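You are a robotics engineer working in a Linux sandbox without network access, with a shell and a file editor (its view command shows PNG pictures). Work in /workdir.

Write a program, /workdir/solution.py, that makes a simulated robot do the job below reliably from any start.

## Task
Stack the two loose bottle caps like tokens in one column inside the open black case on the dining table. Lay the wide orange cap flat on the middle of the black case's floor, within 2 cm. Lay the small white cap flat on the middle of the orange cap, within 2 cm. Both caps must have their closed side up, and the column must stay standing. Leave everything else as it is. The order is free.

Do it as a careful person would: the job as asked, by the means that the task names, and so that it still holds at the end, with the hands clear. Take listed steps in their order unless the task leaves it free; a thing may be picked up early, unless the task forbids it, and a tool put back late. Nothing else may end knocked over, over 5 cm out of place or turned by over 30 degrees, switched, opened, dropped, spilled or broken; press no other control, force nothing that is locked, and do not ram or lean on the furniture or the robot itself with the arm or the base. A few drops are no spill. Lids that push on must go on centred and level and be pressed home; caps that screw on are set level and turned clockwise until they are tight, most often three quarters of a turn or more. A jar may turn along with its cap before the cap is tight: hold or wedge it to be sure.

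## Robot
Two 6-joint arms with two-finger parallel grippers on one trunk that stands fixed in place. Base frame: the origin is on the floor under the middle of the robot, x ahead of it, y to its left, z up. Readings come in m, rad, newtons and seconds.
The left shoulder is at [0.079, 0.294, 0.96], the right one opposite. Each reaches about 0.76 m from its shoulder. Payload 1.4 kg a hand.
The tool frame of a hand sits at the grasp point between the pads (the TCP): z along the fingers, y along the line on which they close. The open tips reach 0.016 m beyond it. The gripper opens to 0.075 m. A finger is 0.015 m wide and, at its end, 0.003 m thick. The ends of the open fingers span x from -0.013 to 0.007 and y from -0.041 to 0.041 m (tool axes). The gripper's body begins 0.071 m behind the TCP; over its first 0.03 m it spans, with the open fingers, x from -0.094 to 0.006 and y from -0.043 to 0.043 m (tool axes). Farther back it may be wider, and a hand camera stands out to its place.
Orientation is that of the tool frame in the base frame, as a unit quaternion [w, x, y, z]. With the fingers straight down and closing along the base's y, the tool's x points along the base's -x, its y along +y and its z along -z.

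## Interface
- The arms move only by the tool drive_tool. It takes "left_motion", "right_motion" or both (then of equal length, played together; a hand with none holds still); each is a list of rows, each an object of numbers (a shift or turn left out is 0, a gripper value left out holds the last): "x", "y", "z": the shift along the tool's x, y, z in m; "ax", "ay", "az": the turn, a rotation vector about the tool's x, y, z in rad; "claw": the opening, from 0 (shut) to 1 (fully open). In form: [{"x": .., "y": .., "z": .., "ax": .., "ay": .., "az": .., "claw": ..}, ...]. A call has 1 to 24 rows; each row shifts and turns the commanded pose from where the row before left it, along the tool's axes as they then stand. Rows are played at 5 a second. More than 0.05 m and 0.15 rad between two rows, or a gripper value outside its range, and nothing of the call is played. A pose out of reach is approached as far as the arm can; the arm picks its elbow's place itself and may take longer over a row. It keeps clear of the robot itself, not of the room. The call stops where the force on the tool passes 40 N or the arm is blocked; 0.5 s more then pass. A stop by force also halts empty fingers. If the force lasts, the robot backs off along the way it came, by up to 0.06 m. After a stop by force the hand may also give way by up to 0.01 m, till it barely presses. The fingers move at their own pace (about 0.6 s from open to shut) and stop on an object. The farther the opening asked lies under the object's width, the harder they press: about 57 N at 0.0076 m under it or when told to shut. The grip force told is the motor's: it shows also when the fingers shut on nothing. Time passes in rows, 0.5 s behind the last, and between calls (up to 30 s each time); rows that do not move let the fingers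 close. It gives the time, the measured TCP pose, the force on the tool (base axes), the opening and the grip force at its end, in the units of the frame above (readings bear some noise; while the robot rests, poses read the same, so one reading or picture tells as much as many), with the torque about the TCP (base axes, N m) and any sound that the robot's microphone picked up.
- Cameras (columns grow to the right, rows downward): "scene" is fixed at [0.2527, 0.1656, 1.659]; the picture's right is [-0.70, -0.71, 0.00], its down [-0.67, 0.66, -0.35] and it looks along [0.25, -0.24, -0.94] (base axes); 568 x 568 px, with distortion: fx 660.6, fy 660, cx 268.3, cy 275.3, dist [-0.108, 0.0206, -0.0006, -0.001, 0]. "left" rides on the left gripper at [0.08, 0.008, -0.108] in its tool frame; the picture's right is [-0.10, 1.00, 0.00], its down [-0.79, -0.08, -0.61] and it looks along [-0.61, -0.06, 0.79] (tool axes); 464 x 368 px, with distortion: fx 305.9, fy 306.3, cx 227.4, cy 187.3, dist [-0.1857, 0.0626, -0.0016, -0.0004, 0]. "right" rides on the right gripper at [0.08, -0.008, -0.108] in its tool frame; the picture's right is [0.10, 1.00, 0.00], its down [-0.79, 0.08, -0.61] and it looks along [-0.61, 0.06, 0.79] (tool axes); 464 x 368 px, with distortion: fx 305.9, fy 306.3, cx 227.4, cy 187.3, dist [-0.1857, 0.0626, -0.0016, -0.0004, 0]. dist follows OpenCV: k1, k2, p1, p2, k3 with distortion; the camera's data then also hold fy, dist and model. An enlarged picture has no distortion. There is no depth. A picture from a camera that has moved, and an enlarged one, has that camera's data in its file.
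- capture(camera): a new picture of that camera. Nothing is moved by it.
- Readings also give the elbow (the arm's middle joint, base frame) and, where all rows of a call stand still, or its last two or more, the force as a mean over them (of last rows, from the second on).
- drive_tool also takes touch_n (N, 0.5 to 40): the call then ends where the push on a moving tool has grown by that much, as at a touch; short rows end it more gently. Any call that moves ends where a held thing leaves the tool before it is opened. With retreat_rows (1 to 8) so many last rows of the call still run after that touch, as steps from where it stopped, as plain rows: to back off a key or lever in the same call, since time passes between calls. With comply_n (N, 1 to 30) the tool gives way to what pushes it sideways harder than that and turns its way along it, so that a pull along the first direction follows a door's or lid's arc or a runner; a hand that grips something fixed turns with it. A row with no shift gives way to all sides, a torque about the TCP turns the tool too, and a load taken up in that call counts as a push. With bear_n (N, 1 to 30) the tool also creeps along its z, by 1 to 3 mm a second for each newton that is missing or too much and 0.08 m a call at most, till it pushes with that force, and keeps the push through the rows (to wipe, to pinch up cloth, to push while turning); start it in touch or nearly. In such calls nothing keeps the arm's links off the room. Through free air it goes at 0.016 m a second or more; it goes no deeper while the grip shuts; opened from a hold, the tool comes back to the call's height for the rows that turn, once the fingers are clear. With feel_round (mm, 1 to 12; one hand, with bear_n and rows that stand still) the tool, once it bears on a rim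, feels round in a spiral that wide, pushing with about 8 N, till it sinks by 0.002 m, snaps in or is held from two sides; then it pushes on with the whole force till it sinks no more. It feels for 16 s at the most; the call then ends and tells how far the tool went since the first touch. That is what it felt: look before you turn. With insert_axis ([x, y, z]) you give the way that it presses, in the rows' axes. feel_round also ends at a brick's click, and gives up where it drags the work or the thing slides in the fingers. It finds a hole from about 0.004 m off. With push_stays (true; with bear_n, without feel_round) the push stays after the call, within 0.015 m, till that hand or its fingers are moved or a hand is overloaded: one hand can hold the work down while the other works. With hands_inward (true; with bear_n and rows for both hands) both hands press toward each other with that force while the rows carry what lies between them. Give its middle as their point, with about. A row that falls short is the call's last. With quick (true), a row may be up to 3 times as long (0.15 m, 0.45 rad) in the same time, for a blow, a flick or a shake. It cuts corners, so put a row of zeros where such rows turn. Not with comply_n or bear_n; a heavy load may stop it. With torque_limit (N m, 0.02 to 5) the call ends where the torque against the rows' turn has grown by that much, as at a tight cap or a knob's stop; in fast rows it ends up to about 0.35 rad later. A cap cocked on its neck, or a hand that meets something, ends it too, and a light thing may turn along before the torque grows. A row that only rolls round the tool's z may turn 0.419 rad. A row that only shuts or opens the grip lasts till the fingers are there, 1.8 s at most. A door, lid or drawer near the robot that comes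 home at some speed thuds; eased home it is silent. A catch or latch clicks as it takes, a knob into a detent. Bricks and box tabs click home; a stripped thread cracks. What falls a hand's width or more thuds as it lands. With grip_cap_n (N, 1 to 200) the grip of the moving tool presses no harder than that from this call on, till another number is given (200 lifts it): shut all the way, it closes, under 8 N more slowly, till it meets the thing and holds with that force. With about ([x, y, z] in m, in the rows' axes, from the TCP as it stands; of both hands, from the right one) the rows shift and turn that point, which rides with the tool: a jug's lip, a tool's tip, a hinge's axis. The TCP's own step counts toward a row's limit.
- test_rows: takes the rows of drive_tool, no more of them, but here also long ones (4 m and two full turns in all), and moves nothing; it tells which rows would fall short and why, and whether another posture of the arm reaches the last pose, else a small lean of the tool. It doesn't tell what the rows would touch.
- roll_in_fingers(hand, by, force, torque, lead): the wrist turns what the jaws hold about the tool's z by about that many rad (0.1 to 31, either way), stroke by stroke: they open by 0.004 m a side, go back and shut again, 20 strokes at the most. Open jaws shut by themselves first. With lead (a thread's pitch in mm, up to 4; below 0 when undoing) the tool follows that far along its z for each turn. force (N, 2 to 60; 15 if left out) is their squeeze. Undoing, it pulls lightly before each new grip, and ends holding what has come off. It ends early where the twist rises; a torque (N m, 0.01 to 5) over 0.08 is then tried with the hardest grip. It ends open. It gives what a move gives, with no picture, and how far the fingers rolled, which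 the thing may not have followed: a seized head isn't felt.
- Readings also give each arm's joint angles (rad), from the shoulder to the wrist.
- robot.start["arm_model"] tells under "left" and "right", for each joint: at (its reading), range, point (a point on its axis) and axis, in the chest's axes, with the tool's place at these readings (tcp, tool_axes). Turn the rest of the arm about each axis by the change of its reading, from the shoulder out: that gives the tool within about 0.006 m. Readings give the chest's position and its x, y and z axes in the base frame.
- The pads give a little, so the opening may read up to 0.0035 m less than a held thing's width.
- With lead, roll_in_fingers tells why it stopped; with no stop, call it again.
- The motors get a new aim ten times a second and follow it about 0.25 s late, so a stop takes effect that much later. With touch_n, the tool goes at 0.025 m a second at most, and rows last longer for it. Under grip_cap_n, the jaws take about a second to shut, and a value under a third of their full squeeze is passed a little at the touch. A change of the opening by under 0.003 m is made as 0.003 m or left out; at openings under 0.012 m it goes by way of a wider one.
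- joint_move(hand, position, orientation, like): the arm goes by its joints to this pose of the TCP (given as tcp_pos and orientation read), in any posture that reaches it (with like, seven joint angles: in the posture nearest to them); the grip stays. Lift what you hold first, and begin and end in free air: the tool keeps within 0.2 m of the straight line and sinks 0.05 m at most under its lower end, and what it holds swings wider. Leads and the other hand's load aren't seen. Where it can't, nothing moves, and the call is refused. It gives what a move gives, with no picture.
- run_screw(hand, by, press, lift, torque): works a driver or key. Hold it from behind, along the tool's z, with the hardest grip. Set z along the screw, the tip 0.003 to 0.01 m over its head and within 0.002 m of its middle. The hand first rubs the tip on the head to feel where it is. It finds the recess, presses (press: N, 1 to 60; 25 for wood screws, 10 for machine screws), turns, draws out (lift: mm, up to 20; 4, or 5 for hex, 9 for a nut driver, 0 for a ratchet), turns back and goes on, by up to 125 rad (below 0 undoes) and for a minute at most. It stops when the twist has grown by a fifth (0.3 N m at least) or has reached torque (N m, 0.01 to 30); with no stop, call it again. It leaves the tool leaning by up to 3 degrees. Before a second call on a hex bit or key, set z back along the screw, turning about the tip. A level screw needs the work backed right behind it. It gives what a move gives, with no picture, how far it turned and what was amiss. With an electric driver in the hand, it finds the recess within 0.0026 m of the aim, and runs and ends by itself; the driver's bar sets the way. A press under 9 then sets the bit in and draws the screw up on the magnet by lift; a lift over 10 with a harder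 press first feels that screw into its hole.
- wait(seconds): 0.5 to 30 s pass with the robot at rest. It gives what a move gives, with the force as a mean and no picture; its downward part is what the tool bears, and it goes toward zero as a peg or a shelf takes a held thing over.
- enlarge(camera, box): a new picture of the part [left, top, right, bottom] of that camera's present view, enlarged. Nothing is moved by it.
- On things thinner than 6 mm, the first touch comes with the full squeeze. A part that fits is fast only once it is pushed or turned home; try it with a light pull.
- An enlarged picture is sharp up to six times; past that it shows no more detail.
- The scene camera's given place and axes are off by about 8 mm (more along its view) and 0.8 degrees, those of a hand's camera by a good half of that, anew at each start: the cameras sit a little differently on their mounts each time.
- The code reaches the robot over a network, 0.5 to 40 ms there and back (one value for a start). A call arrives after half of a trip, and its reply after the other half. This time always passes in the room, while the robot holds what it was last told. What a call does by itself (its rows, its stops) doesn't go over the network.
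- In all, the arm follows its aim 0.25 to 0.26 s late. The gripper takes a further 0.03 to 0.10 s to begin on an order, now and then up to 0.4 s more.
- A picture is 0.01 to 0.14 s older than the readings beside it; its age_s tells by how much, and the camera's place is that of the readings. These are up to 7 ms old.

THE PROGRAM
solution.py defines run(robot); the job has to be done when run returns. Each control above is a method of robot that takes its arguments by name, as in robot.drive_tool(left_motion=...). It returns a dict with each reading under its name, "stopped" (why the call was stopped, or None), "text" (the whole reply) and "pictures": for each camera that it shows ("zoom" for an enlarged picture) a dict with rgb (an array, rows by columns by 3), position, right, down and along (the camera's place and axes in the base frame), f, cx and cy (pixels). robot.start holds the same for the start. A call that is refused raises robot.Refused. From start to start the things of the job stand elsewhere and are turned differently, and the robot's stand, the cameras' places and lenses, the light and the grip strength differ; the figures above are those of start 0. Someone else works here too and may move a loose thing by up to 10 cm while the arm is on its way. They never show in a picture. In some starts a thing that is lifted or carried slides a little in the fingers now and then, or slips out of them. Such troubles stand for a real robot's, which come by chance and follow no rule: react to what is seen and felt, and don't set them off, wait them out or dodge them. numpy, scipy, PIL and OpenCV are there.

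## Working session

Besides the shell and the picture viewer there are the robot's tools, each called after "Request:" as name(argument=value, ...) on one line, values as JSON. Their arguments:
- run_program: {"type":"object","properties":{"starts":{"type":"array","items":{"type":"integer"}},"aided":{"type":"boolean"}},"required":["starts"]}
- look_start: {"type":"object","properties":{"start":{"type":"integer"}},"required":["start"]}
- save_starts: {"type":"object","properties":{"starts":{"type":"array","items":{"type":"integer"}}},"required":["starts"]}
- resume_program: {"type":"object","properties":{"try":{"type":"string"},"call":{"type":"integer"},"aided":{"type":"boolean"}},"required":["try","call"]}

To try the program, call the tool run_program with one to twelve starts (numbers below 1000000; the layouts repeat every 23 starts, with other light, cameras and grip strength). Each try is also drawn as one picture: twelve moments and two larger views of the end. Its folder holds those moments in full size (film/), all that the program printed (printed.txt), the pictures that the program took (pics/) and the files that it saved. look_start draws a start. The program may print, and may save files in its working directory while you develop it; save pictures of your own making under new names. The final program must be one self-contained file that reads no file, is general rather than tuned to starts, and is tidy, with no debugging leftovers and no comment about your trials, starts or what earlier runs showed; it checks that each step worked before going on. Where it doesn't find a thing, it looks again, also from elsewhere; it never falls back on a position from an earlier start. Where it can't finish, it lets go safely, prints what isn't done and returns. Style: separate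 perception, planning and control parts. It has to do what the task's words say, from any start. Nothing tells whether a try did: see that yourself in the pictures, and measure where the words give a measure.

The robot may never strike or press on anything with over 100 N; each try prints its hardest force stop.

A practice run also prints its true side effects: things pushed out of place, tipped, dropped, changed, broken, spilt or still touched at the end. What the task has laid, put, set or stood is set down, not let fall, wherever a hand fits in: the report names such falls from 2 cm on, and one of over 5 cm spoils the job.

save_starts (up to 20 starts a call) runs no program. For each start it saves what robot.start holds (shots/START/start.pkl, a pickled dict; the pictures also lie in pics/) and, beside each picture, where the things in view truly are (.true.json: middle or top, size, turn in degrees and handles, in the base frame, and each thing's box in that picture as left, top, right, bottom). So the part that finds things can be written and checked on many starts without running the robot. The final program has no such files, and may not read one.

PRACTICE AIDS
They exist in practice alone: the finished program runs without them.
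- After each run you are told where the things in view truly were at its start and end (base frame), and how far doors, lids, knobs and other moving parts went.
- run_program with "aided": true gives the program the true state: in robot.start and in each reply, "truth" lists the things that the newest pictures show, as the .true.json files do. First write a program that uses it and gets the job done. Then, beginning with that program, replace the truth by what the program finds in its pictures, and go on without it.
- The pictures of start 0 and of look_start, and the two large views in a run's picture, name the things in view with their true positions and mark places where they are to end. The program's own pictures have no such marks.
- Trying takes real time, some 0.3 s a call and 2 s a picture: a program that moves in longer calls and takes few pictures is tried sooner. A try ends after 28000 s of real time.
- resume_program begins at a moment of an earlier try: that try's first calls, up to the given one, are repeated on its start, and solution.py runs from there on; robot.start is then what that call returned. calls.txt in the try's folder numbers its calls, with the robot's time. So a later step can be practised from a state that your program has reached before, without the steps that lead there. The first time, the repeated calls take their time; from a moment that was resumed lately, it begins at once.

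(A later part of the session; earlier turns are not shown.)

View /workdir/runs/010_start0/film.png

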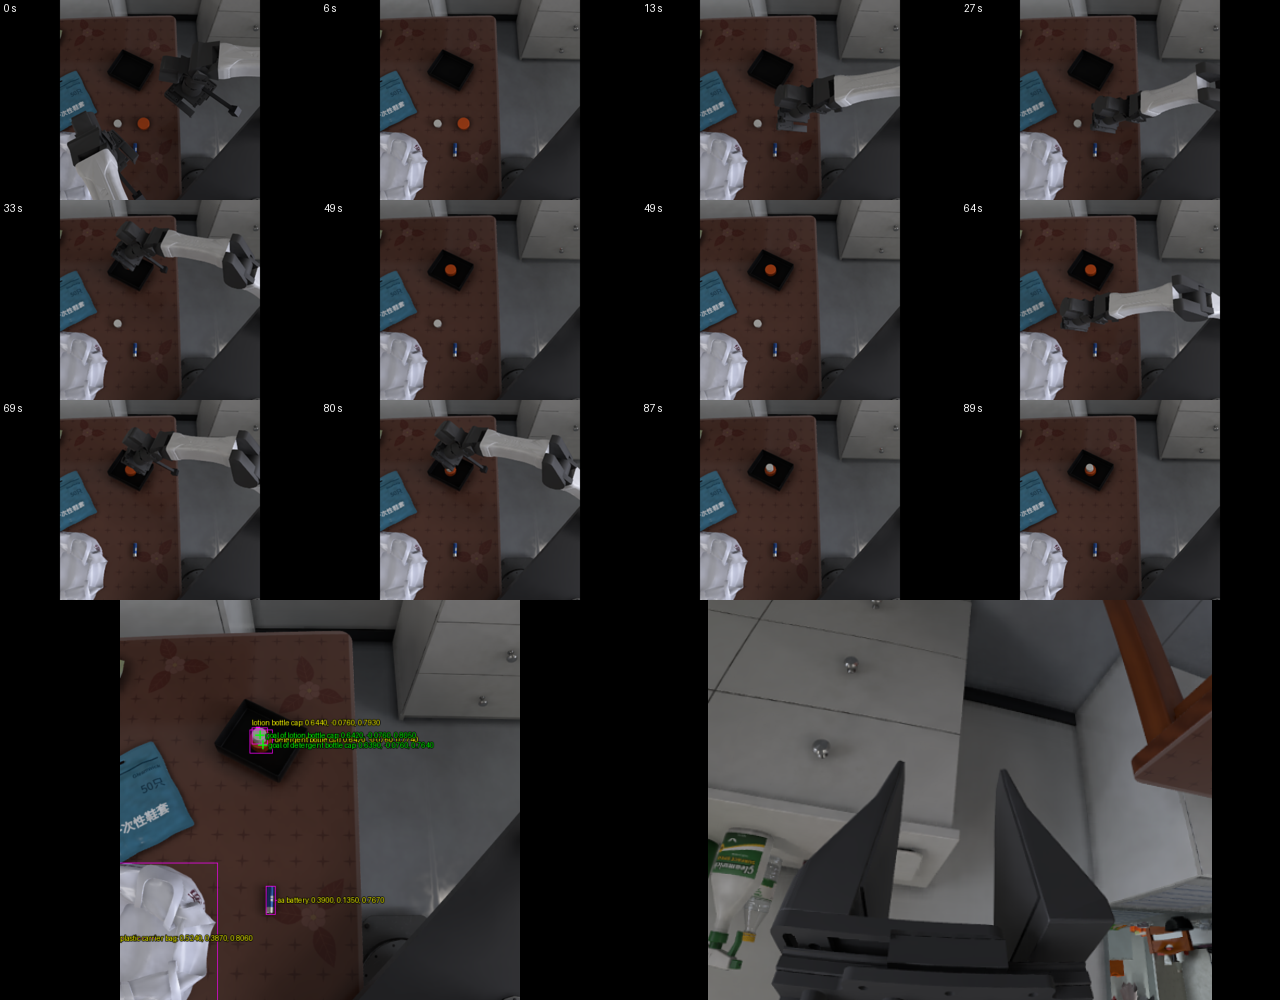

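Request:
run_program(starts=[101,102,103,104,105,106,107,108,109,110,111,112])

```text
start 101: the program ran to its end; ended at 87 s after 73 calls; force stops 0; side effects: none; picture: runs/011_start101/film.png
truly, at the start (base frame, m): detergent bottle cap middle [0.487, -0.063, 0.77], turned -45.0 degrees; black case top [0.625, -0.092, 0.764], turned -139.0 degrees; lotion bottle cap middle [0.558, 0.008, 0.769], turned -45.0 degrees; aa battery middle [0.438, 0.029, 0.767], turned -45.0 degrees; storage case middle [0.625, -0.092, 0.779], turned -139.0 degrees; plastic carrier bag middle [0.489, 0.422, 0.806]
truly, at the end (base frame, m): detergent bottle cap middle [0.632, -0.087, 0.774], turned -23.0 degrees; black case top [0.625, -0.092, 0.764], turned -139.0 degrees; lotion bottle cap middle [0.633, -0.086, 0.793], turned -40.0 degrees; plastic carrier bag middle [0.489, 0.422, 0.806]
The right hand moves the orange cap to the black case.
The right hand moves the white cap to the orange cap.
The orange cap lies 7 mm from the middle of the black case.
The white cap lies 1 mm from the middle of the orange cap.

start 102: the program ran to its end; ended at 97 s after 78 calls; force stops 0; side effects: none; picture: runs/011_start102/film.png
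truly, at the start (base frame, m): detergent bottle cap middle [0.302, 0.122, 0.77], turned -45.0 degrees; black case top [0.586, -0.013, 0.764], turned -57.0 degrees; lotion bottle cap middle [0.373, 0.193, 0.769], turned -45.0 degrees; aa battery middle [0.253, 0.214, 0.767], turned -45.0 degrees; plastic carrier bag middle [0.524, 0.387, 0.806]; storage case middle [0.586, -0.013, 0.779], turned -57.0 degrees; overshoe pouch middle [0.73, 0.202, 0.769], turned -105.0 degrees
truly, at the end (base frame, m): detergent bottle cap middle [0.591, -0.007, 0.774], turned -79.0 degrees; black case top [0.586, -0.013, 0.764], turned -57.0 degrees; lotion bottle cap middle [0.587, -0.006, 0.793], turned -75.0 degrees; plastic carrier bag middle [0.524, 0.387, 0.805]; aa battery middle [0.253, 0.214, 0.767], turned -45.0 degrees
The right hand moves the orange cap to the black case.
The right hand moves the white cap to the orange cap.
The orange cap lies 8 mm from the middle of the black case.
The white cap lies 4 mm from the middle of the orange cap.

start 103: the program ran to its end; ended at 101 s after 78 calls; force stops 0; side effects: none; picture: runs/011_start103/film.png
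truly, at the start (base frame, m): detergent bottle cap middle [0.487, 0.091, 0.77], turned -45.0 degrees; black case top [0.569, -0.126, 0.764], turned -62.0 degrees; lotion bottle cap middle [0.558, 0.162, 0.769], turned -45.0 degrees; plastic carrier bag middle [0.56, 0.422, 0.806]; storage case middle [0.569, -0.126, 0.779], turned -62.0 degrees; aa battery middle [0.438, 0.183, 0.767], turned -45.0 degrees
truly, at the end (base frame, m): detergent bottle cap middle [0.577, -0.123, 0.774], turned -112.0 degrees; black case top [0.569, -0.126, 0.764], turned -62.0 degrees; lotion bottle cap middle [0.575, -0.122, 0.793], turned -99.0 degrees; plastic carrier bag middle [0.56, 0.422, 0.806]; aa battery middle [0.438, 0.183, 0.767], turned -45.0 degrees
The right hand moves the orange cap to the black case.
The left hand moves the white cap to the orange cap.
The orange cap lies 8 mm from the middle of the black case.
The white cap lies 2 mm from the middle of the orange cap.

start 104: the program ran to its end; ended at 394 s after 317 calls; force stops 0; side effects: black case was pushed out of place; orange jug/cap is still touched; picture: runs/011_start104/film.png
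truly, at the start (base frame, m): detergent bottle cap middle [0.347, 0.219, 0.77], turned -45.0 degrees; black case top [0.612, 0.11, 0.764], turned 153.0 degrees; lotion bottle cap middle [0.418, 0.289, 0.769], turned -45.0 degrees; aa battery middle [0.298, 0.31, 0.767], turned -45.0 degrees; plastic carrier bag middle [0.595, 0.458, 0.806]; storage case middle [0.612, 0.11, 0.779], turned 153.0 degrees
truly, at the end (base frame, m): detergent bottle cap middle [0.343, 0.229, 0.77], turned -36.0 degrees; black case top [0.453, 0.185, 0.764], turned 152.0 degrees; lotion bottle cap middle [0.418, 0.289, 0.769], turned -45.0 degrees; aa battery middle [0.298, 0.31, 0.767], turned -45.0 degrees; storage case middle [0.453, 0.185, 0.779], turned 152.0 degrees; plastic carrier bag middle [0.595, 0.458, 0.806]
The left hand moves the orange cap to the black case.
Setback: the left arm does not reach far enough.
The left hand moves the orange cap to the black case.
Setback: the black case is not where it was.
The left hand moves the orange cap to the black case.
Setback: the left arm does not reach far enough.
The right hand moves the orange cap to the black case.
Setback: the right arm did not get to where it was sent.
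The left hand moves the orange cap to the black case.
Setback: the orange cap met something on its way down.
The left hand moves the orange cap to the black case.
Setback: the orange cap met something on its way down.
The right hand moves the orange cap to the black case.
Setback: the right arm does not reach far enough.
The left hand moves the orange cap to the black case.
Setback: the black case is not where it was.
The right hand moves the orange cap to the black case.
Setback: the right arm did not get to where it was sent.
Setback: the right arm does not reach far enough.
Setback: the right arm does not reach far enough.
Setback: the right arm does not reach far enough.
Not done: the orange cap is not on the middle of the black case.
Not done: the white cap is not on the middle of the orange cap.

start 105: the program ran to its end; ended at 105 s after 84 calls; force stops 0; side effects: none; picture: runs/011_start105/film.png
truly, at the start (base frame, m): detergent bottle cap middle [0.308, 0.116, 0.77], turned -45.0 degrees; black case top [0.531, -0.057, 0.764], turned 76.0 degrees; lotion bottle cap middle [0.379, 0.187, 0.769], turned -45.0 degrees; aa battery middle [0.259, 0.208, 0.767], turned -45.0 degrees; storage case middle [0.531, -0.057, 0.779], turned 76.0 degrees; plastic carrier bag middle [0.489, 0.422, 0.806]; overshoe pouch middle [0.695, 0.237, 0.769], turned -105.0 degrees
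truly, at the end (base frame, m): detergent bottle cap middle [0.536, -0.056, 0.774], turned -43.0 degrees; black case top [0.531, -0.057, 0.764], turned 76.0 degrees; lotion bottle cap middle [0.538, -0.055, 0.793], turned -81.0 degrees; plastic carrier bag middle [0.489, 0.422, 0.806]; aa battery middle [0.259, 0.208, 0.767], turned -45.0 degrees
The left hand moves the orange cap to the black case.
The right hand moves the white cap to the orange cap.
The orange cap lies 4 mm from the middle of the black case.
The white cap lies 2 mm from the middle of the orange cap.

start 106: the program ran to its end; ended at 203 s after 161 calls; force stops 0; side effects: none; picture: runs/011_start106/film.png
truly, at the start (base frame, m): detergent bottle cap middle [0.527, 0.061, 0.77], turned -45.0 degrees; black case top [0.631, -0.011, 0.764], turned -143.0 degrees; lotion bottle cap middle [0.598, 0.132, 0.769], turned -45.0 degrees; aa battery middle [0.478, 0.153, 0.767], turned -45.0 degrees; plastic carrier bag middle [0.595, 0.387, 0.806]; storage case middle [0.631, -0.011, 0.779], turned -143.0 degrees
truly, at the end (base frame, m): detergent bottle cap middle [0.637, -0.018, 0.774], turned -69.0 degrees; black case top [0.631, -0.011, 0.764], turned -143.0 degrees; lotion bottle cap middle [0.638, -0.021, 0.793], turned -97.0 degrees; plastic carrier bag middle [0.595, 0.386, 0.804]
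The right hand moves the orange cap to the black case.
Setback: the right arm does not reach far enough.
The left hand moves the orange cap to the black case.
The left hand moves the white cap to the orange cap.
Setback: the white cap met something on its way down.
The left hand moves the white cap to the orange cap.
The orange cap lies 8 mm from the middle of the black case.
The white cap lies 3 mm from the middle of the orange cap.

start 107: the program ran to its end; ended at 88 s after 76 calls; force stops 0; side effects: none; picture: runs/011_start107/film.png
truly, at the start (base frame, m): detergent bottle cap middle [0.334, 0.161, 0.77], turned -45.0 degrees; black case top [0.612, 0.019, 0.764], turned -118.0 degrees; lotion bottle cap middle [0.404, 0.232, 0.769], turned -45.0 degrees; aa battery middle [0.284, 0.253, 0.767], turned -45.0 degrees; plastic carrier bag middle [0.524, 0.458, 0.806]; overshoe pouch middle [0.73, 0.272, 0.769], turned -105.0 degrees; storage case middle [0.612, 0.019, 0.779], turned -118.0 degrees
truly, at the end (base frame, m): detergent bottle cap middle [0.62, 0.013, 0.774], turned -34.0 degrees; black case top [0.611, 0.019, 0.764], turned -118.0 degrees; lotion bottle cap middle [0.623, 0.014, 0.793], turned -66.0 degrees; plastic carrier bag middle [0.524, 0.457, 0.805]; aa battery middle [0.284, 0.253, 0.767], turned -45.0 degrees
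The left hand moves the orange cap to the black case.
The left hand moves the white cap to the orange cap.
The orange cap lies 10 mm from the middle of the black case.
The white cap lies 3 mm from the middle of the orange cap.

start 108: the program ran to its end; ended at 97 s after 79 calls; force stops 0; side effects: none; picture: runs/011_start108/film.png
truly, at the start (base frame, m): detergent bottle cap middle [0.392, 0.103, 0.77], turned -45.0 degrees; black case top [0.555, -0.032, 0.764], turned 137.0 degrees; lotion bottle cap middle [0.463, 0.173, 0.769], turned -45.0 degrees; aa battery middle [0.343, 0.194, 0.767], turned -45.0 degrees; storage case middle [0.555, -0.032, 0.779], turned 137.0 degrees; plastic carrier bag middle [0.56, 0.422, 0.806]
truly, at the end (base frame, m): detergent bottle cap middle [0.559, -0.028, 0.774], turned -85.0 degrees; black case top [0.555, -0.029, 0.764], turned 137.0 degrees; lotion bottle cap middle [0.559, -0.031, 0.793], turned -60.0 degrees; plastic carrier bag middle [0.56, 0.422, 0.806]; aa battery middle [0.343, 0.194, 0.767], turned -45.0 degrees
The right hand moves the orange cap to the black case.
The left hand moves the white cap to the orange cap.
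The orange cap lies 4 mm from the middle of the black case.
The white cap lies 3 mm from the middle of the orange cap.

start 109: the program ran to its end; ended at 80 s after 69 calls; force stops 0; side effects: none; picture: runs/011_start109/film.png
truly, at the start (base frame, m): detergent bottle cap middle [0.342, 0.082, 0.77], turned -45.0 degrees; black case top [0.477, -0.013, 0.764], turned 75.0 degrees; lotion bottle cap middle [0.413, 0.153, 0.769], turned -45.0 degrees; aa battery middle [0.293, 0.174, 0.767], turned -45.0 degrees; storage case middle [0.477, -0.013, 0.779], turned 75.0 degrees; plastic carrier bag middle [0.524, 0.387, 0.806]; overshoe pouch middle [0.73, 0.202, 0.769], turned -105.0 degrees
truly, at the end (base frame, m): detergent bottle cap middle [0.483, -0.019, 0.774], turned -43.0 degrees; black case top [0.477, -0.013, 0.764], turned 75.0 degrees; lotion bottle cap middle [0.485, -0.021, 0.793], turned -59.0 degrees; plastic carrier bag middle [0.524, 0.387, 0.805]; aa battery middle [0.293, 0.174, 0.767], turned -45.0 degrees
The left hand moves the orange cap to the black case.
The left hand moves the white cap to the orange cap.
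The orange cap lies 8 mm from the middle of the black case.
The white cap lies 2 mm from the middle of the orange cap.

start 110: the program ran to its end; ended at 93 s after 72 calls; force stops 0; side effects: none; picture: runs/011_start110/film.png
truly, at the start (base frame, m): detergent bottle cap middle [0.275, 0.149, 0.77], turned -45.0 degrees; black case top [0.504, -0.053, 0.764], turned 90.0 degrees; lotion bottle cap middle [0.346, 0.22, 0.769], turned -45.0 degrees; aa battery middle [0.226, 0.241, 0.767], turned -45.0 degrees; plastic carrier bag middle [0.489, 0.422, 0.806]; storage case middle [0.504, -0.053, 0.779], turned 90.0 degrees; overshoe pouch middle [0.695, 0.237, 0.769], turned -105.0 degrees
truly, at the end (base frame, m): detergent bottle cap middle [0.509, -0.054, 0.774], turned -85.0 degrees; black case top [0.504, -0.053, 0.764], turned 90.0 degrees; lotion bottle cap middle [0.508, -0.059, 0.793], turned -81.0 degrees; plastic carrier bag middle [0.489, 0.422, 0.805]; aa battery middle [0.226, 0.241, 0.767], turned -45.0 degrees
The right hand moves the orange cap to the black case.
The right hand moves the white cap to the orange cap.
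The orange cap lies 3 mm from the middle of the black case.
The white cap lies 4 mm from the middle of the orange cap.

start 111: the program ran to its end; ended at 104 s after 80 calls; force stops 0; side effects: none; picture: runs/011_start111/film.png
truly, at the start (base frame, m): detergent bottle cap middle [0.314, 0.181, 0.77], turned -45.0 degrees; black case top [0.573, -0.035, 0.764], turned -89.0 degrees; lotion bottle cap middle [0.385, 0.252, 0.769], turned -45.0 degrees; aa battery middle [0.265, 0.273, 0.767], turned -45.0 degrees; plastic carrier bag middle [0.524, 0.457, 0.806]; storage case middle [0.573, -0.035, 0.779], turned -89.0 degrees; overshoe pouch middle [0.731, 0.272, 0.769], turned -105.0 degrees
truly, at the end (base frame, m): detergent bottle cap middle [0.583, -0.035, 0.774], turned -83.0 degrees; black case top [0.573, -0.035, 0.764], turned -89.0 degrees; lotion bottle cap middle [0.577, -0.032, 0.793], turned -58.0 degrees; plastic carrier bag middle [0.524, 0.457, 0.805]; aa battery middle [0.265, 0.273, 0.767], turned -45.0 degrees
The right hand moves the orange cap to the black case.
The left hand moves the white cap to the orange cap.
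The orange cap lies 8 mm from the middle of the black case.
The white cap lies 7 mm from the middle of the orange cap.

start 112: the program ran to its end; ended at 104 s after 85 calls; force stops 0; side effects: none; picture: runs/011_start112/film.png
truly, at the start (base frame, m): detergent bottle cap middle [0.334, 0.161, 0.77], turned -45.0 degrees; black case top [0.583, -0.07, 0.764], turned 81.0 degrees; lotion bottle cap middle [0.405, 0.231, 0.769], turned -45.0 degrees; aa battery middle [0.285, 0.252, 0.767], turned -45.0 degrees; storage case middle [0.583, -0.07, 0.779], turned 81.0 degrees; plastic carrier bag middle [0.56, 0.422, 0.806]
truly, at the end (base frame, m): detergent bottle cap middle [0.589, -0.066, 0.774], turned -81.0 degrees; black case top [0.583, -0.07, 0.764], turned 81.0 degrees; lotion bottle cap middle [0.582, -0.064, 0.793], turned -71.0 degrees; aa battery middle [0.285, 0.252, 0.767], turned -45.0 degrees; plastic carrier bag middle [0.559, 0.422, 0.805]
The right hand moves the orange cap to the black case.
The left hand moves the white cap to the orange cap.
The orange cap lies 6 mm from the middle of the black case.
The white cap lies 7 mm from the middle of the orange cap.
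```

```bash
cd /workdir && grep -v zoom runs/011_start104/out.txt | cut -c1-190 | head -75; echo; grep -v zoom runs/011_start106/out.txt | cut -c1-190 | grep -B14 -A2 Setback
```

```text
[   2.4]   move left [ 281.9  486.7 1000. ] err [-1.1  2.8  5.6] elbow 1.91 twist 0.0 gap 75.0 F [2.2, -0.2, 0.9]
[   6.7]   move right [ 281.9 -486.9 1000. ] err [-2.   0.2  0.4] elbow 1.91 twist 0.0 gap 75.0 F [3.8, -0.9, 2.0]
[   6.7] PLACES {'black case': [604.0, 96.0, 760.0], 'orange cap': [339.0, 202.0, 760.0], 'white cap': [409.0, 273.0, 760.0]}
[   6.7] PLAN orange cap black case left lean 28 take -49 (0.4, gap 0.075) put -21 (0.4) h 0.820 cost 0.8 [604.1  96.3 764. ]
>>> The left hand moves the orange cap to the black case.
[  12.6]   move left [306.3 239.9 885. ] err [ 1.2 -4.3  2.4] elbow 2.41 twist 0.0 gap 75.0 F [0.0, 0.8, -0.1]
[  20.2] fingers 0.85 [ 5.2 -4.9 -1.8]
[  20.2] find orange cap sup 0.92 vis 1.00 d [-10.5  17.2 -10.6] [0.3 2.7 0. ] at [345.  221.2 749.4] tilt 2.7
[  21.6]   move left [336.6 230.5 813.9] err [0.6 1.3 0.1] elbow 2.45 twist 0.0 gap 75.0 F [0.3, 0.3, 2.8]
[  21.6] find orange cap sup 0.92 vis 1.00 d [3.1 1.2 2.4] [-0.   0.8  0. ] at [348.  219.5 751.6] tilt 3.5
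[  23.1]   move left [345.2 222.7 773.8] err [-4.6  2.3 -2. ] elbow 2.45 twist 0.0 gap 75.0 F [-1.1, -0.8, 1.4]
[  23.1] find orange cap sup 0.81 vis 1.00 d [2.3 0.7 0.7] [-0.1 -0.   0. ] at [350.1 218.2 752.2] tilt 3.5
[  23.1] grasp err [-7.  -2.8 -3. ]
[  24.2]   move left [347.3 221.4 774.3] err [ 5.5 -2.   1.1] elbow 2.44 twist 0.0 gap 75.0 F [-4.6, 1.6, 0.6]
[  24.2] find orange cap sup 0.79 vis 1.00 d [-0.3  0.2  0.4] [-0.1  0.  -0. ] at [350.1 218.6 752.6] tilt 3.5
[  24.2] grasp err [5.4 2.7 1. ]
[  25.0]   move left [347.3 221.7 774.7] err [-2.3  1.5  0.6] elbow 2.44 twist 0.0 gap 75.0 F [3.9, -1.7, -2.8]
[  25.0] find orange cap sup 0.86 vis 1.00 d [-0.9  0.9 -0.1] [-0.  0. -0.] at [350.2 219.8 752.6] tilt 3.5
[  25.0] grasp err [-1.7 -1.7  0.5]
[  30.3]   move left [347.4 222.9 834.9] err [ 2.6 -0.7  0.4] elbow 2.35 twist 0.0 gap 44.1 F [-0.5, -0.2, -3.4]
[  30.3] held orange cap sup 1.00 vis 0.68 d [-0.  -0.2  0. ] [ 0.2  0.5 -0. ] at [355.1 216.2 812.8] tilt 4.0
[  33.4]   move left [548.5 117.3 841.9] err [1.2 0.8 0.3] elbow 1.34 twist 0.0 gap 44.1 F [-8.1, 3.2, -0.2]
[  33.4] held orange cap sup 1.00 vis 0.67 d [-0.6  0.1  0.3] [ 0.  -2.7 -0. ] at [557.9 114.9 820.6] tilt 2.6
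[  33.4] find black case sup 0.87 vis 0.74 d [ -1.3 -19.8 -10.2] [-0.9 -2.9 -2.3] at [614.1 113.4 749.8] tilt 3.1
[  36.5]   move left [348.4 221.9 834.9] err [ 2.6 -0.8  0.9] elbow 2.31 twist 0.0 gap 44.1 F [6.0, -1.5, -1.2]
[  38.1]   move left [346.7 224.1 789. ] err [-2.8 -0.1 -1.9] elbow 2.39 twist 0.0 gap 44.1 F [0.5, 0.2, 3.0]
[  38.8]   lower want 8.7 is 7.5 [-2.3 -2.6] 
[  39.5]   lower want 5.7 is 4.8 [-2.2 -2.7] 
[  40.2]   lower want 2.7 is 2.0 [-3.1 -3.3] 
[  40.9]   lower want -0.3 is 0.9 [-3.  -3.3] 
[  41.6]   lower want -3.3 is 0.6 [-2.3 -2.8] 
[  42.4]   lower want -6.3 is 0.6 [-1.9 -3. ] 
[  46.5]   move left [342.8 224.6 850. ] err [-0.3 -0.6 -5.9] elbow 2.29 twist 0.0 gap 58.2 F [0.2, 1.1, -3.2]
>>> Setback: the left arm does not reach far enough.
[  47.7]   move left [342.5 224.  890. ] err [-2.6 -0.5 -1.7] elbow 2.18 twist 0.0 gap 58.2 F [-1.7, 0.7, -2.0]
[  51.6]   move left [ 281.9  486.7 1000. ] err [ 1.2 -1.7  2. ] elbow 1.91 twist 0.0 gap 58.2 F [2.9, 0.2, 0.2]
[  51.6] PLACES {'black case': [604.0, 96.0, 760.0], 'orange cap': [337.0, 201.0, 760.0], 'white cap': [409.0, 273.0, 760.0]}
[  51.6] PLAN orange cap black case left lean 34 take 10 (0.9, gap 0.075) put 24 (2.2) h 0.820 cost 3.1 [604.1  96.2 764. ]
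>>> The left hand moves the orange cap to the black case.
[  56.3]   move left [287.3 191.8 885. ] err [0.4 0.3 2.9] elbow 2.42 twist 0.0 gap 58.2 F [-1.1, 3.1, 0.4]
[  57.8] find orange cap sup 0.99 vis 1.00 d [14.4 29.1 -6.8] [ 1.9  1.7 -0. ] at [345.5 231.9 753.2] tilt 2.6
[  59.4]   move left [331.6 227.3 816.9] err [2.5 3.2 0.7] elbow 2.57 twist 0.0 gap 75.0 F [0.5, -0.8, 4.1]
[  59.4] find orange cap sup 0.90 vis 1.00 d [ 0.6 -6.1 -1.8] [ 1.4  0.8 -0. ] at [347.1 226.1 751.1] tilt 4.2
[  60.4]   move left [334.4 220.1 814.9] err [-1.2  0.  -0.9] elbow 2.53 twist 0.0 gap 75.0 F [-1.9, 3.2, 0.9]
[  60.4] find orange cap sup 0.90 vis 1.00 d [-0.8 -0.5  1.8] [0.2 0.1 0. ] at [346.5 225.3 752.9] tilt 4.3
[  61.8]   move left [341.4 223.1 774.4] err [-0.8  0.4  0.8] elbow 2.56 twist 0.0 gap 75.0 F [-1.2, -0.9, 3.1]
[  61.8] find orange cap sup 0.90 vis 1.00 d [ 2.  -1.5 -0.1] [0.3 0.1 0. ] at [348.7 224.2 752.7] tilt 4.6
[  61.8] grasp err [-2.8  2.3  0.7]
[  67.1]   move left [344.1 217.9 833.5] err [ 2.3 -3.2  1.8] elbow 2.45 twist 0.0 gap 44.1 F [1.8, 0.9, -3.1]
[  67.1] held orange cap sup 1.00 vis 0.67 d [-0.2 -0.2 -0.2] [0. 0. 0.] at [354.6 217.1 814.2] tilt 4.0
[  70.5]   move left [550.   71.9 840.8] err [-0.2  1.  -1.7] elbow 1.07 twist 0.0 gap 44.1 F [-1.5, 1.7, -0.4]
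[  70.5] held orange cap sup 1.00 vis 0.68 d [-0.6  0.1  0.2] [0.  0.1 0. ] at [557.7  76.4 818.5] tilt 0.4
[  70.5] find black case sup 1.00 vis 0.72 d [  1.  -25.5  -5.2] [-2.1 -4.1 -1.5] at [614.6 119.5 754.8] tilt 4.6
[  72.0]   move left [610.3 111.  835.2] err [-2.7  1.8 -2.4] elbow 0.50 twist 1.1 gap 44.1 F [-1.5, -0.1, 0.8]
[  72.0] held orange cap sup 1.00 vis 0.68 d [ 0.1  0.  -0.1] [-0.1  0.1  0. ] at [614.8 117.6 812.1] tilt 4.7
[  72.0] find black case sup 0.36 vis 0.44 d [ -2.3  -5.1 -19.2] [ 0.7 -0.1  3. ] at [618.1 124.3 735.6] tilt 4.4
[  75.8]   move left [344.7 218.1 833.4] err [-7.6  5.1 -3.7] elbow 2.45 twist 0.0 gap 44.1 F [-2.3, 1.8, -1.4]
[  76.5]   move left [344.7 218.1 833.4] err [-2.5  1.8 -3.1] elbow 2.45 twist 0.0 gap 44.1 F [-3.6, 2.5, -1.0]
[  77.8]   move left [342.  220.7 787.5] err [-0.9 -0.4 -0.2] elbow 2.54 twist 0.0 gap 44.1 F [0.2, 0.5, 2.0]
[  78.5]   lower want 10.6 is 10.4 [-1.4 -0.8] 
[  79.3]   lower want 7.6 is 7.8 [-0.6 -0.6] 
[  80.0]   lower want 4.6 is 4.8 [-0.9 -1.1] 
[  80.7]   lower want 1.6 is 2.7 [-0.6 -1. ] 
[  81.4]   lower want -1.4 is 2.1 [ 0.1 -1. ] 
[  82.2]   lower want -4.4 is 0.7 [ 2.3 -1.6] 
[  86.1]   move left [343.2 220.4 850. ] err [ 0.3 -0.6 -3.4] elbow 2.43 twist 0.0 gap 58.2 F [0.4, 0.5, -2.5]
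>>> Setback: the black case is not where it was.
[  87.2]   move left [343.5 219.8 890. ] err [-1.8 -0.3  0.2] elbow 2.32 twist 0.0 gap 58.2 F [0.7, 1.1, -2.0]
[  89.8]   move left [ 281.9  486.7 1000. ] err [1.7 1.7 3.8] elbow 1.91 twist 0.0 gap 58.2 F [-1.8, -2.1, -3.0]
[  89.8] PLACES {'black case': [604.0, 96.0, 760.0], 'orange cap': [339.0, 200.0, 760.0], 'white cap': [409.0, 273.0, 760.0]}
[  89.8] PLAN orange cap black case left lean 34 take -80 (2.8, gap 0.075) put -66 (3.4) h 0.820 cost 6.2 [604.   96.2 764. ]
>>> The left hand moves the orange cap to the black case.
[  96.7]   move left [329.6 249.3 885. ] err [-0.   0.7 -2.2] elbow 2.20 twist 0.0 gap 58.2 F [-1.8, 0.7, 1.3]
[  98.2] find orange cap sup 0.96 vis 1.00 d [-14.9   6.   -6.9] [-1.4  1.7 -0. ] at [341.8 215.8 753.1] tilt 2.2
[  99.6]   move left [340.7 230.4 816.7] err [3.1 0.7 1.4] elbow 2.31 twist 0.0 gap 75.0 F [-0.6, -0.2, 2.3]

[  37.0]   move right [590.8 -43.  839.1] err [-0.2 -3.8 -5.8] elbow 1.27 twist 0.0 gap 43.9 F [2.1, 1.2, -1.4]
[  37.0] held orange cap sup 0.92 vis 0.69 d [-1.3  0.   0.5] [-0.1 -0.1 -0. ] at [594.6 -45.  814.7] tilt 0.4
[  37.0] find black case sup 1.00 vis 0.49 d [ -3.2   0.3 -20.4] [ 0.2  5.6 -0.2] at [638.4 -20.5 739.6] tilt 5.6
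[  39.3]   move right [540.6  56.7 830.8] err [ 0.3  5.2 10. ] elbow 0.78 twist 0.0 gap 43.9 F [-8.7, -7.9, 1.0]
[  40.1]   move right [540.6  56.7 830.8] err [-0.9 -2.  -2.1] elbow 0.78 twist 0.0 gap 43.9 F [0.0, 0.3, 0.8]
[  41.4]   move right [537.2  53.5 785. ] err [ 0.5 -0.4  1.7] elbow 0.92 twist 0.0 gap 43.9 F [3.5, 3.8, 1.1]
[  42.2]   lower want 12.5 is 10.8 [ 0.5 -0. ] 
[  42.9]   lower want 9.5 is 9.3 [ 0.4 -0. ] 
[  43.7]   lower want 6.5 is 4.8 [ 0.1 -0.3] 
[  44.4]   lower want 3.5 is 2.9 [0.5 0.1] 
[  45.1]   lower want 0.5 is 0.6 [ 0.7 -0.2] 
[  45.9]   lower want -2.5 is 0.6 [1.8 0.4] 
[  46.6]   lower want -5.5 is 0.4 [2.7 1.5] 
[  51.0]   move right [538.1  53.3 850. ] err [ 0.  -1.8 -6.3] elbow 0.81 twist 0.0 gap 57.8 F [0.9, 0.4, -1.7]
>>> Setback: the right arm does not reach far enough.
[  52.0]   move right [538.1  51.5 890. ] err [ -1.5  -2.4 -13.9] elbow 0.61 twist 0.0 gap 57.8 F [2.4, 2.3, -0.6]
[  52.9]   move right [538.1  51.5 890. ] err [ 2.5  1.1 15.3] elbow 0.61 twist 0.0 gap 57.8 F [-8.0, -7.5, -2.7]
--
[ 132.3]   lower want -7.7 is 7.7 [9.7 1.9] 
[ 133.1]   lower want -10.7 is 7.8 [11.4  2.2] 
[ 134.2]   move left [636.4  -9.7 833.5] err [ -7.4   3.5 -22.2] elbow 0.90 twist 0.0 gap 28.4 F [3.7, -1.4, -4.1]
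[ 135.2]   move left [636.4  -9.7 833.5] err [ 1.6 -0.6  3.2] elbow 0.90 twist 0.0 gap 28.4 F [-8.2, 4.0, -1.5]
[ 138.1]   move left [595.8 138.5 836.5] err [-2.  -1.1  1.3] elbow 1.55 twist 0.0 gap 28.1 F [6.9, -0.8, -3.1]
[ 139.7]   move left [594.2 139.1 790.5] err [-0.   0.8  1.8] elbow 1.60 twist 0.0 gap 28.1 F [1.9, -0.7, 1.0]
[ 140.4]   lower want 12.7 is 13.2 [-0.5  0.6] 
[ 141.2]   lower want 9.7 is 9.5 [-0.7  0.7] 
[ 142.4]   lower want 6.7 is 6.3 [-0.8  0.5] 
[ 143.8]   lower want 3.7 is 2.6 [-0.9  1.8] 
[ 144.6]   lower want 0.7 is 0.1 [-1.3  1.1] 
[ 145.8]   lower want -2.3 is 0.2 [-0.4  0.8] 
[ 147.1]   lower want -5.3 is -0.2 [1.1 2.2] 
[ 152.0]   move left [595.7 140.3 850. ] err [ 0.   0.5 -6.3] elbow 1.55 twist 0.0 gap 42.2 F [-0.7, -0.2, -3.5]
>>> Setback: the white cap met something on its way down.
[ 153.2]   move left [595.7 140.8 890. ] err [ 0.  -0.6 -0.3] elbow 1.45 twist 0.0 gap 42.2 F [-2.0, -0.1, -2.9]
[ 157.7]   move left [ 281.9  486.9 1000. ] err [-0.4 -2.3  1.6] elbow 1.91 twist 0.0 gap 42.2 F [0.7, 0.0, -1.3]
```

View /workdir/runs/011_start104/seen0.jpg

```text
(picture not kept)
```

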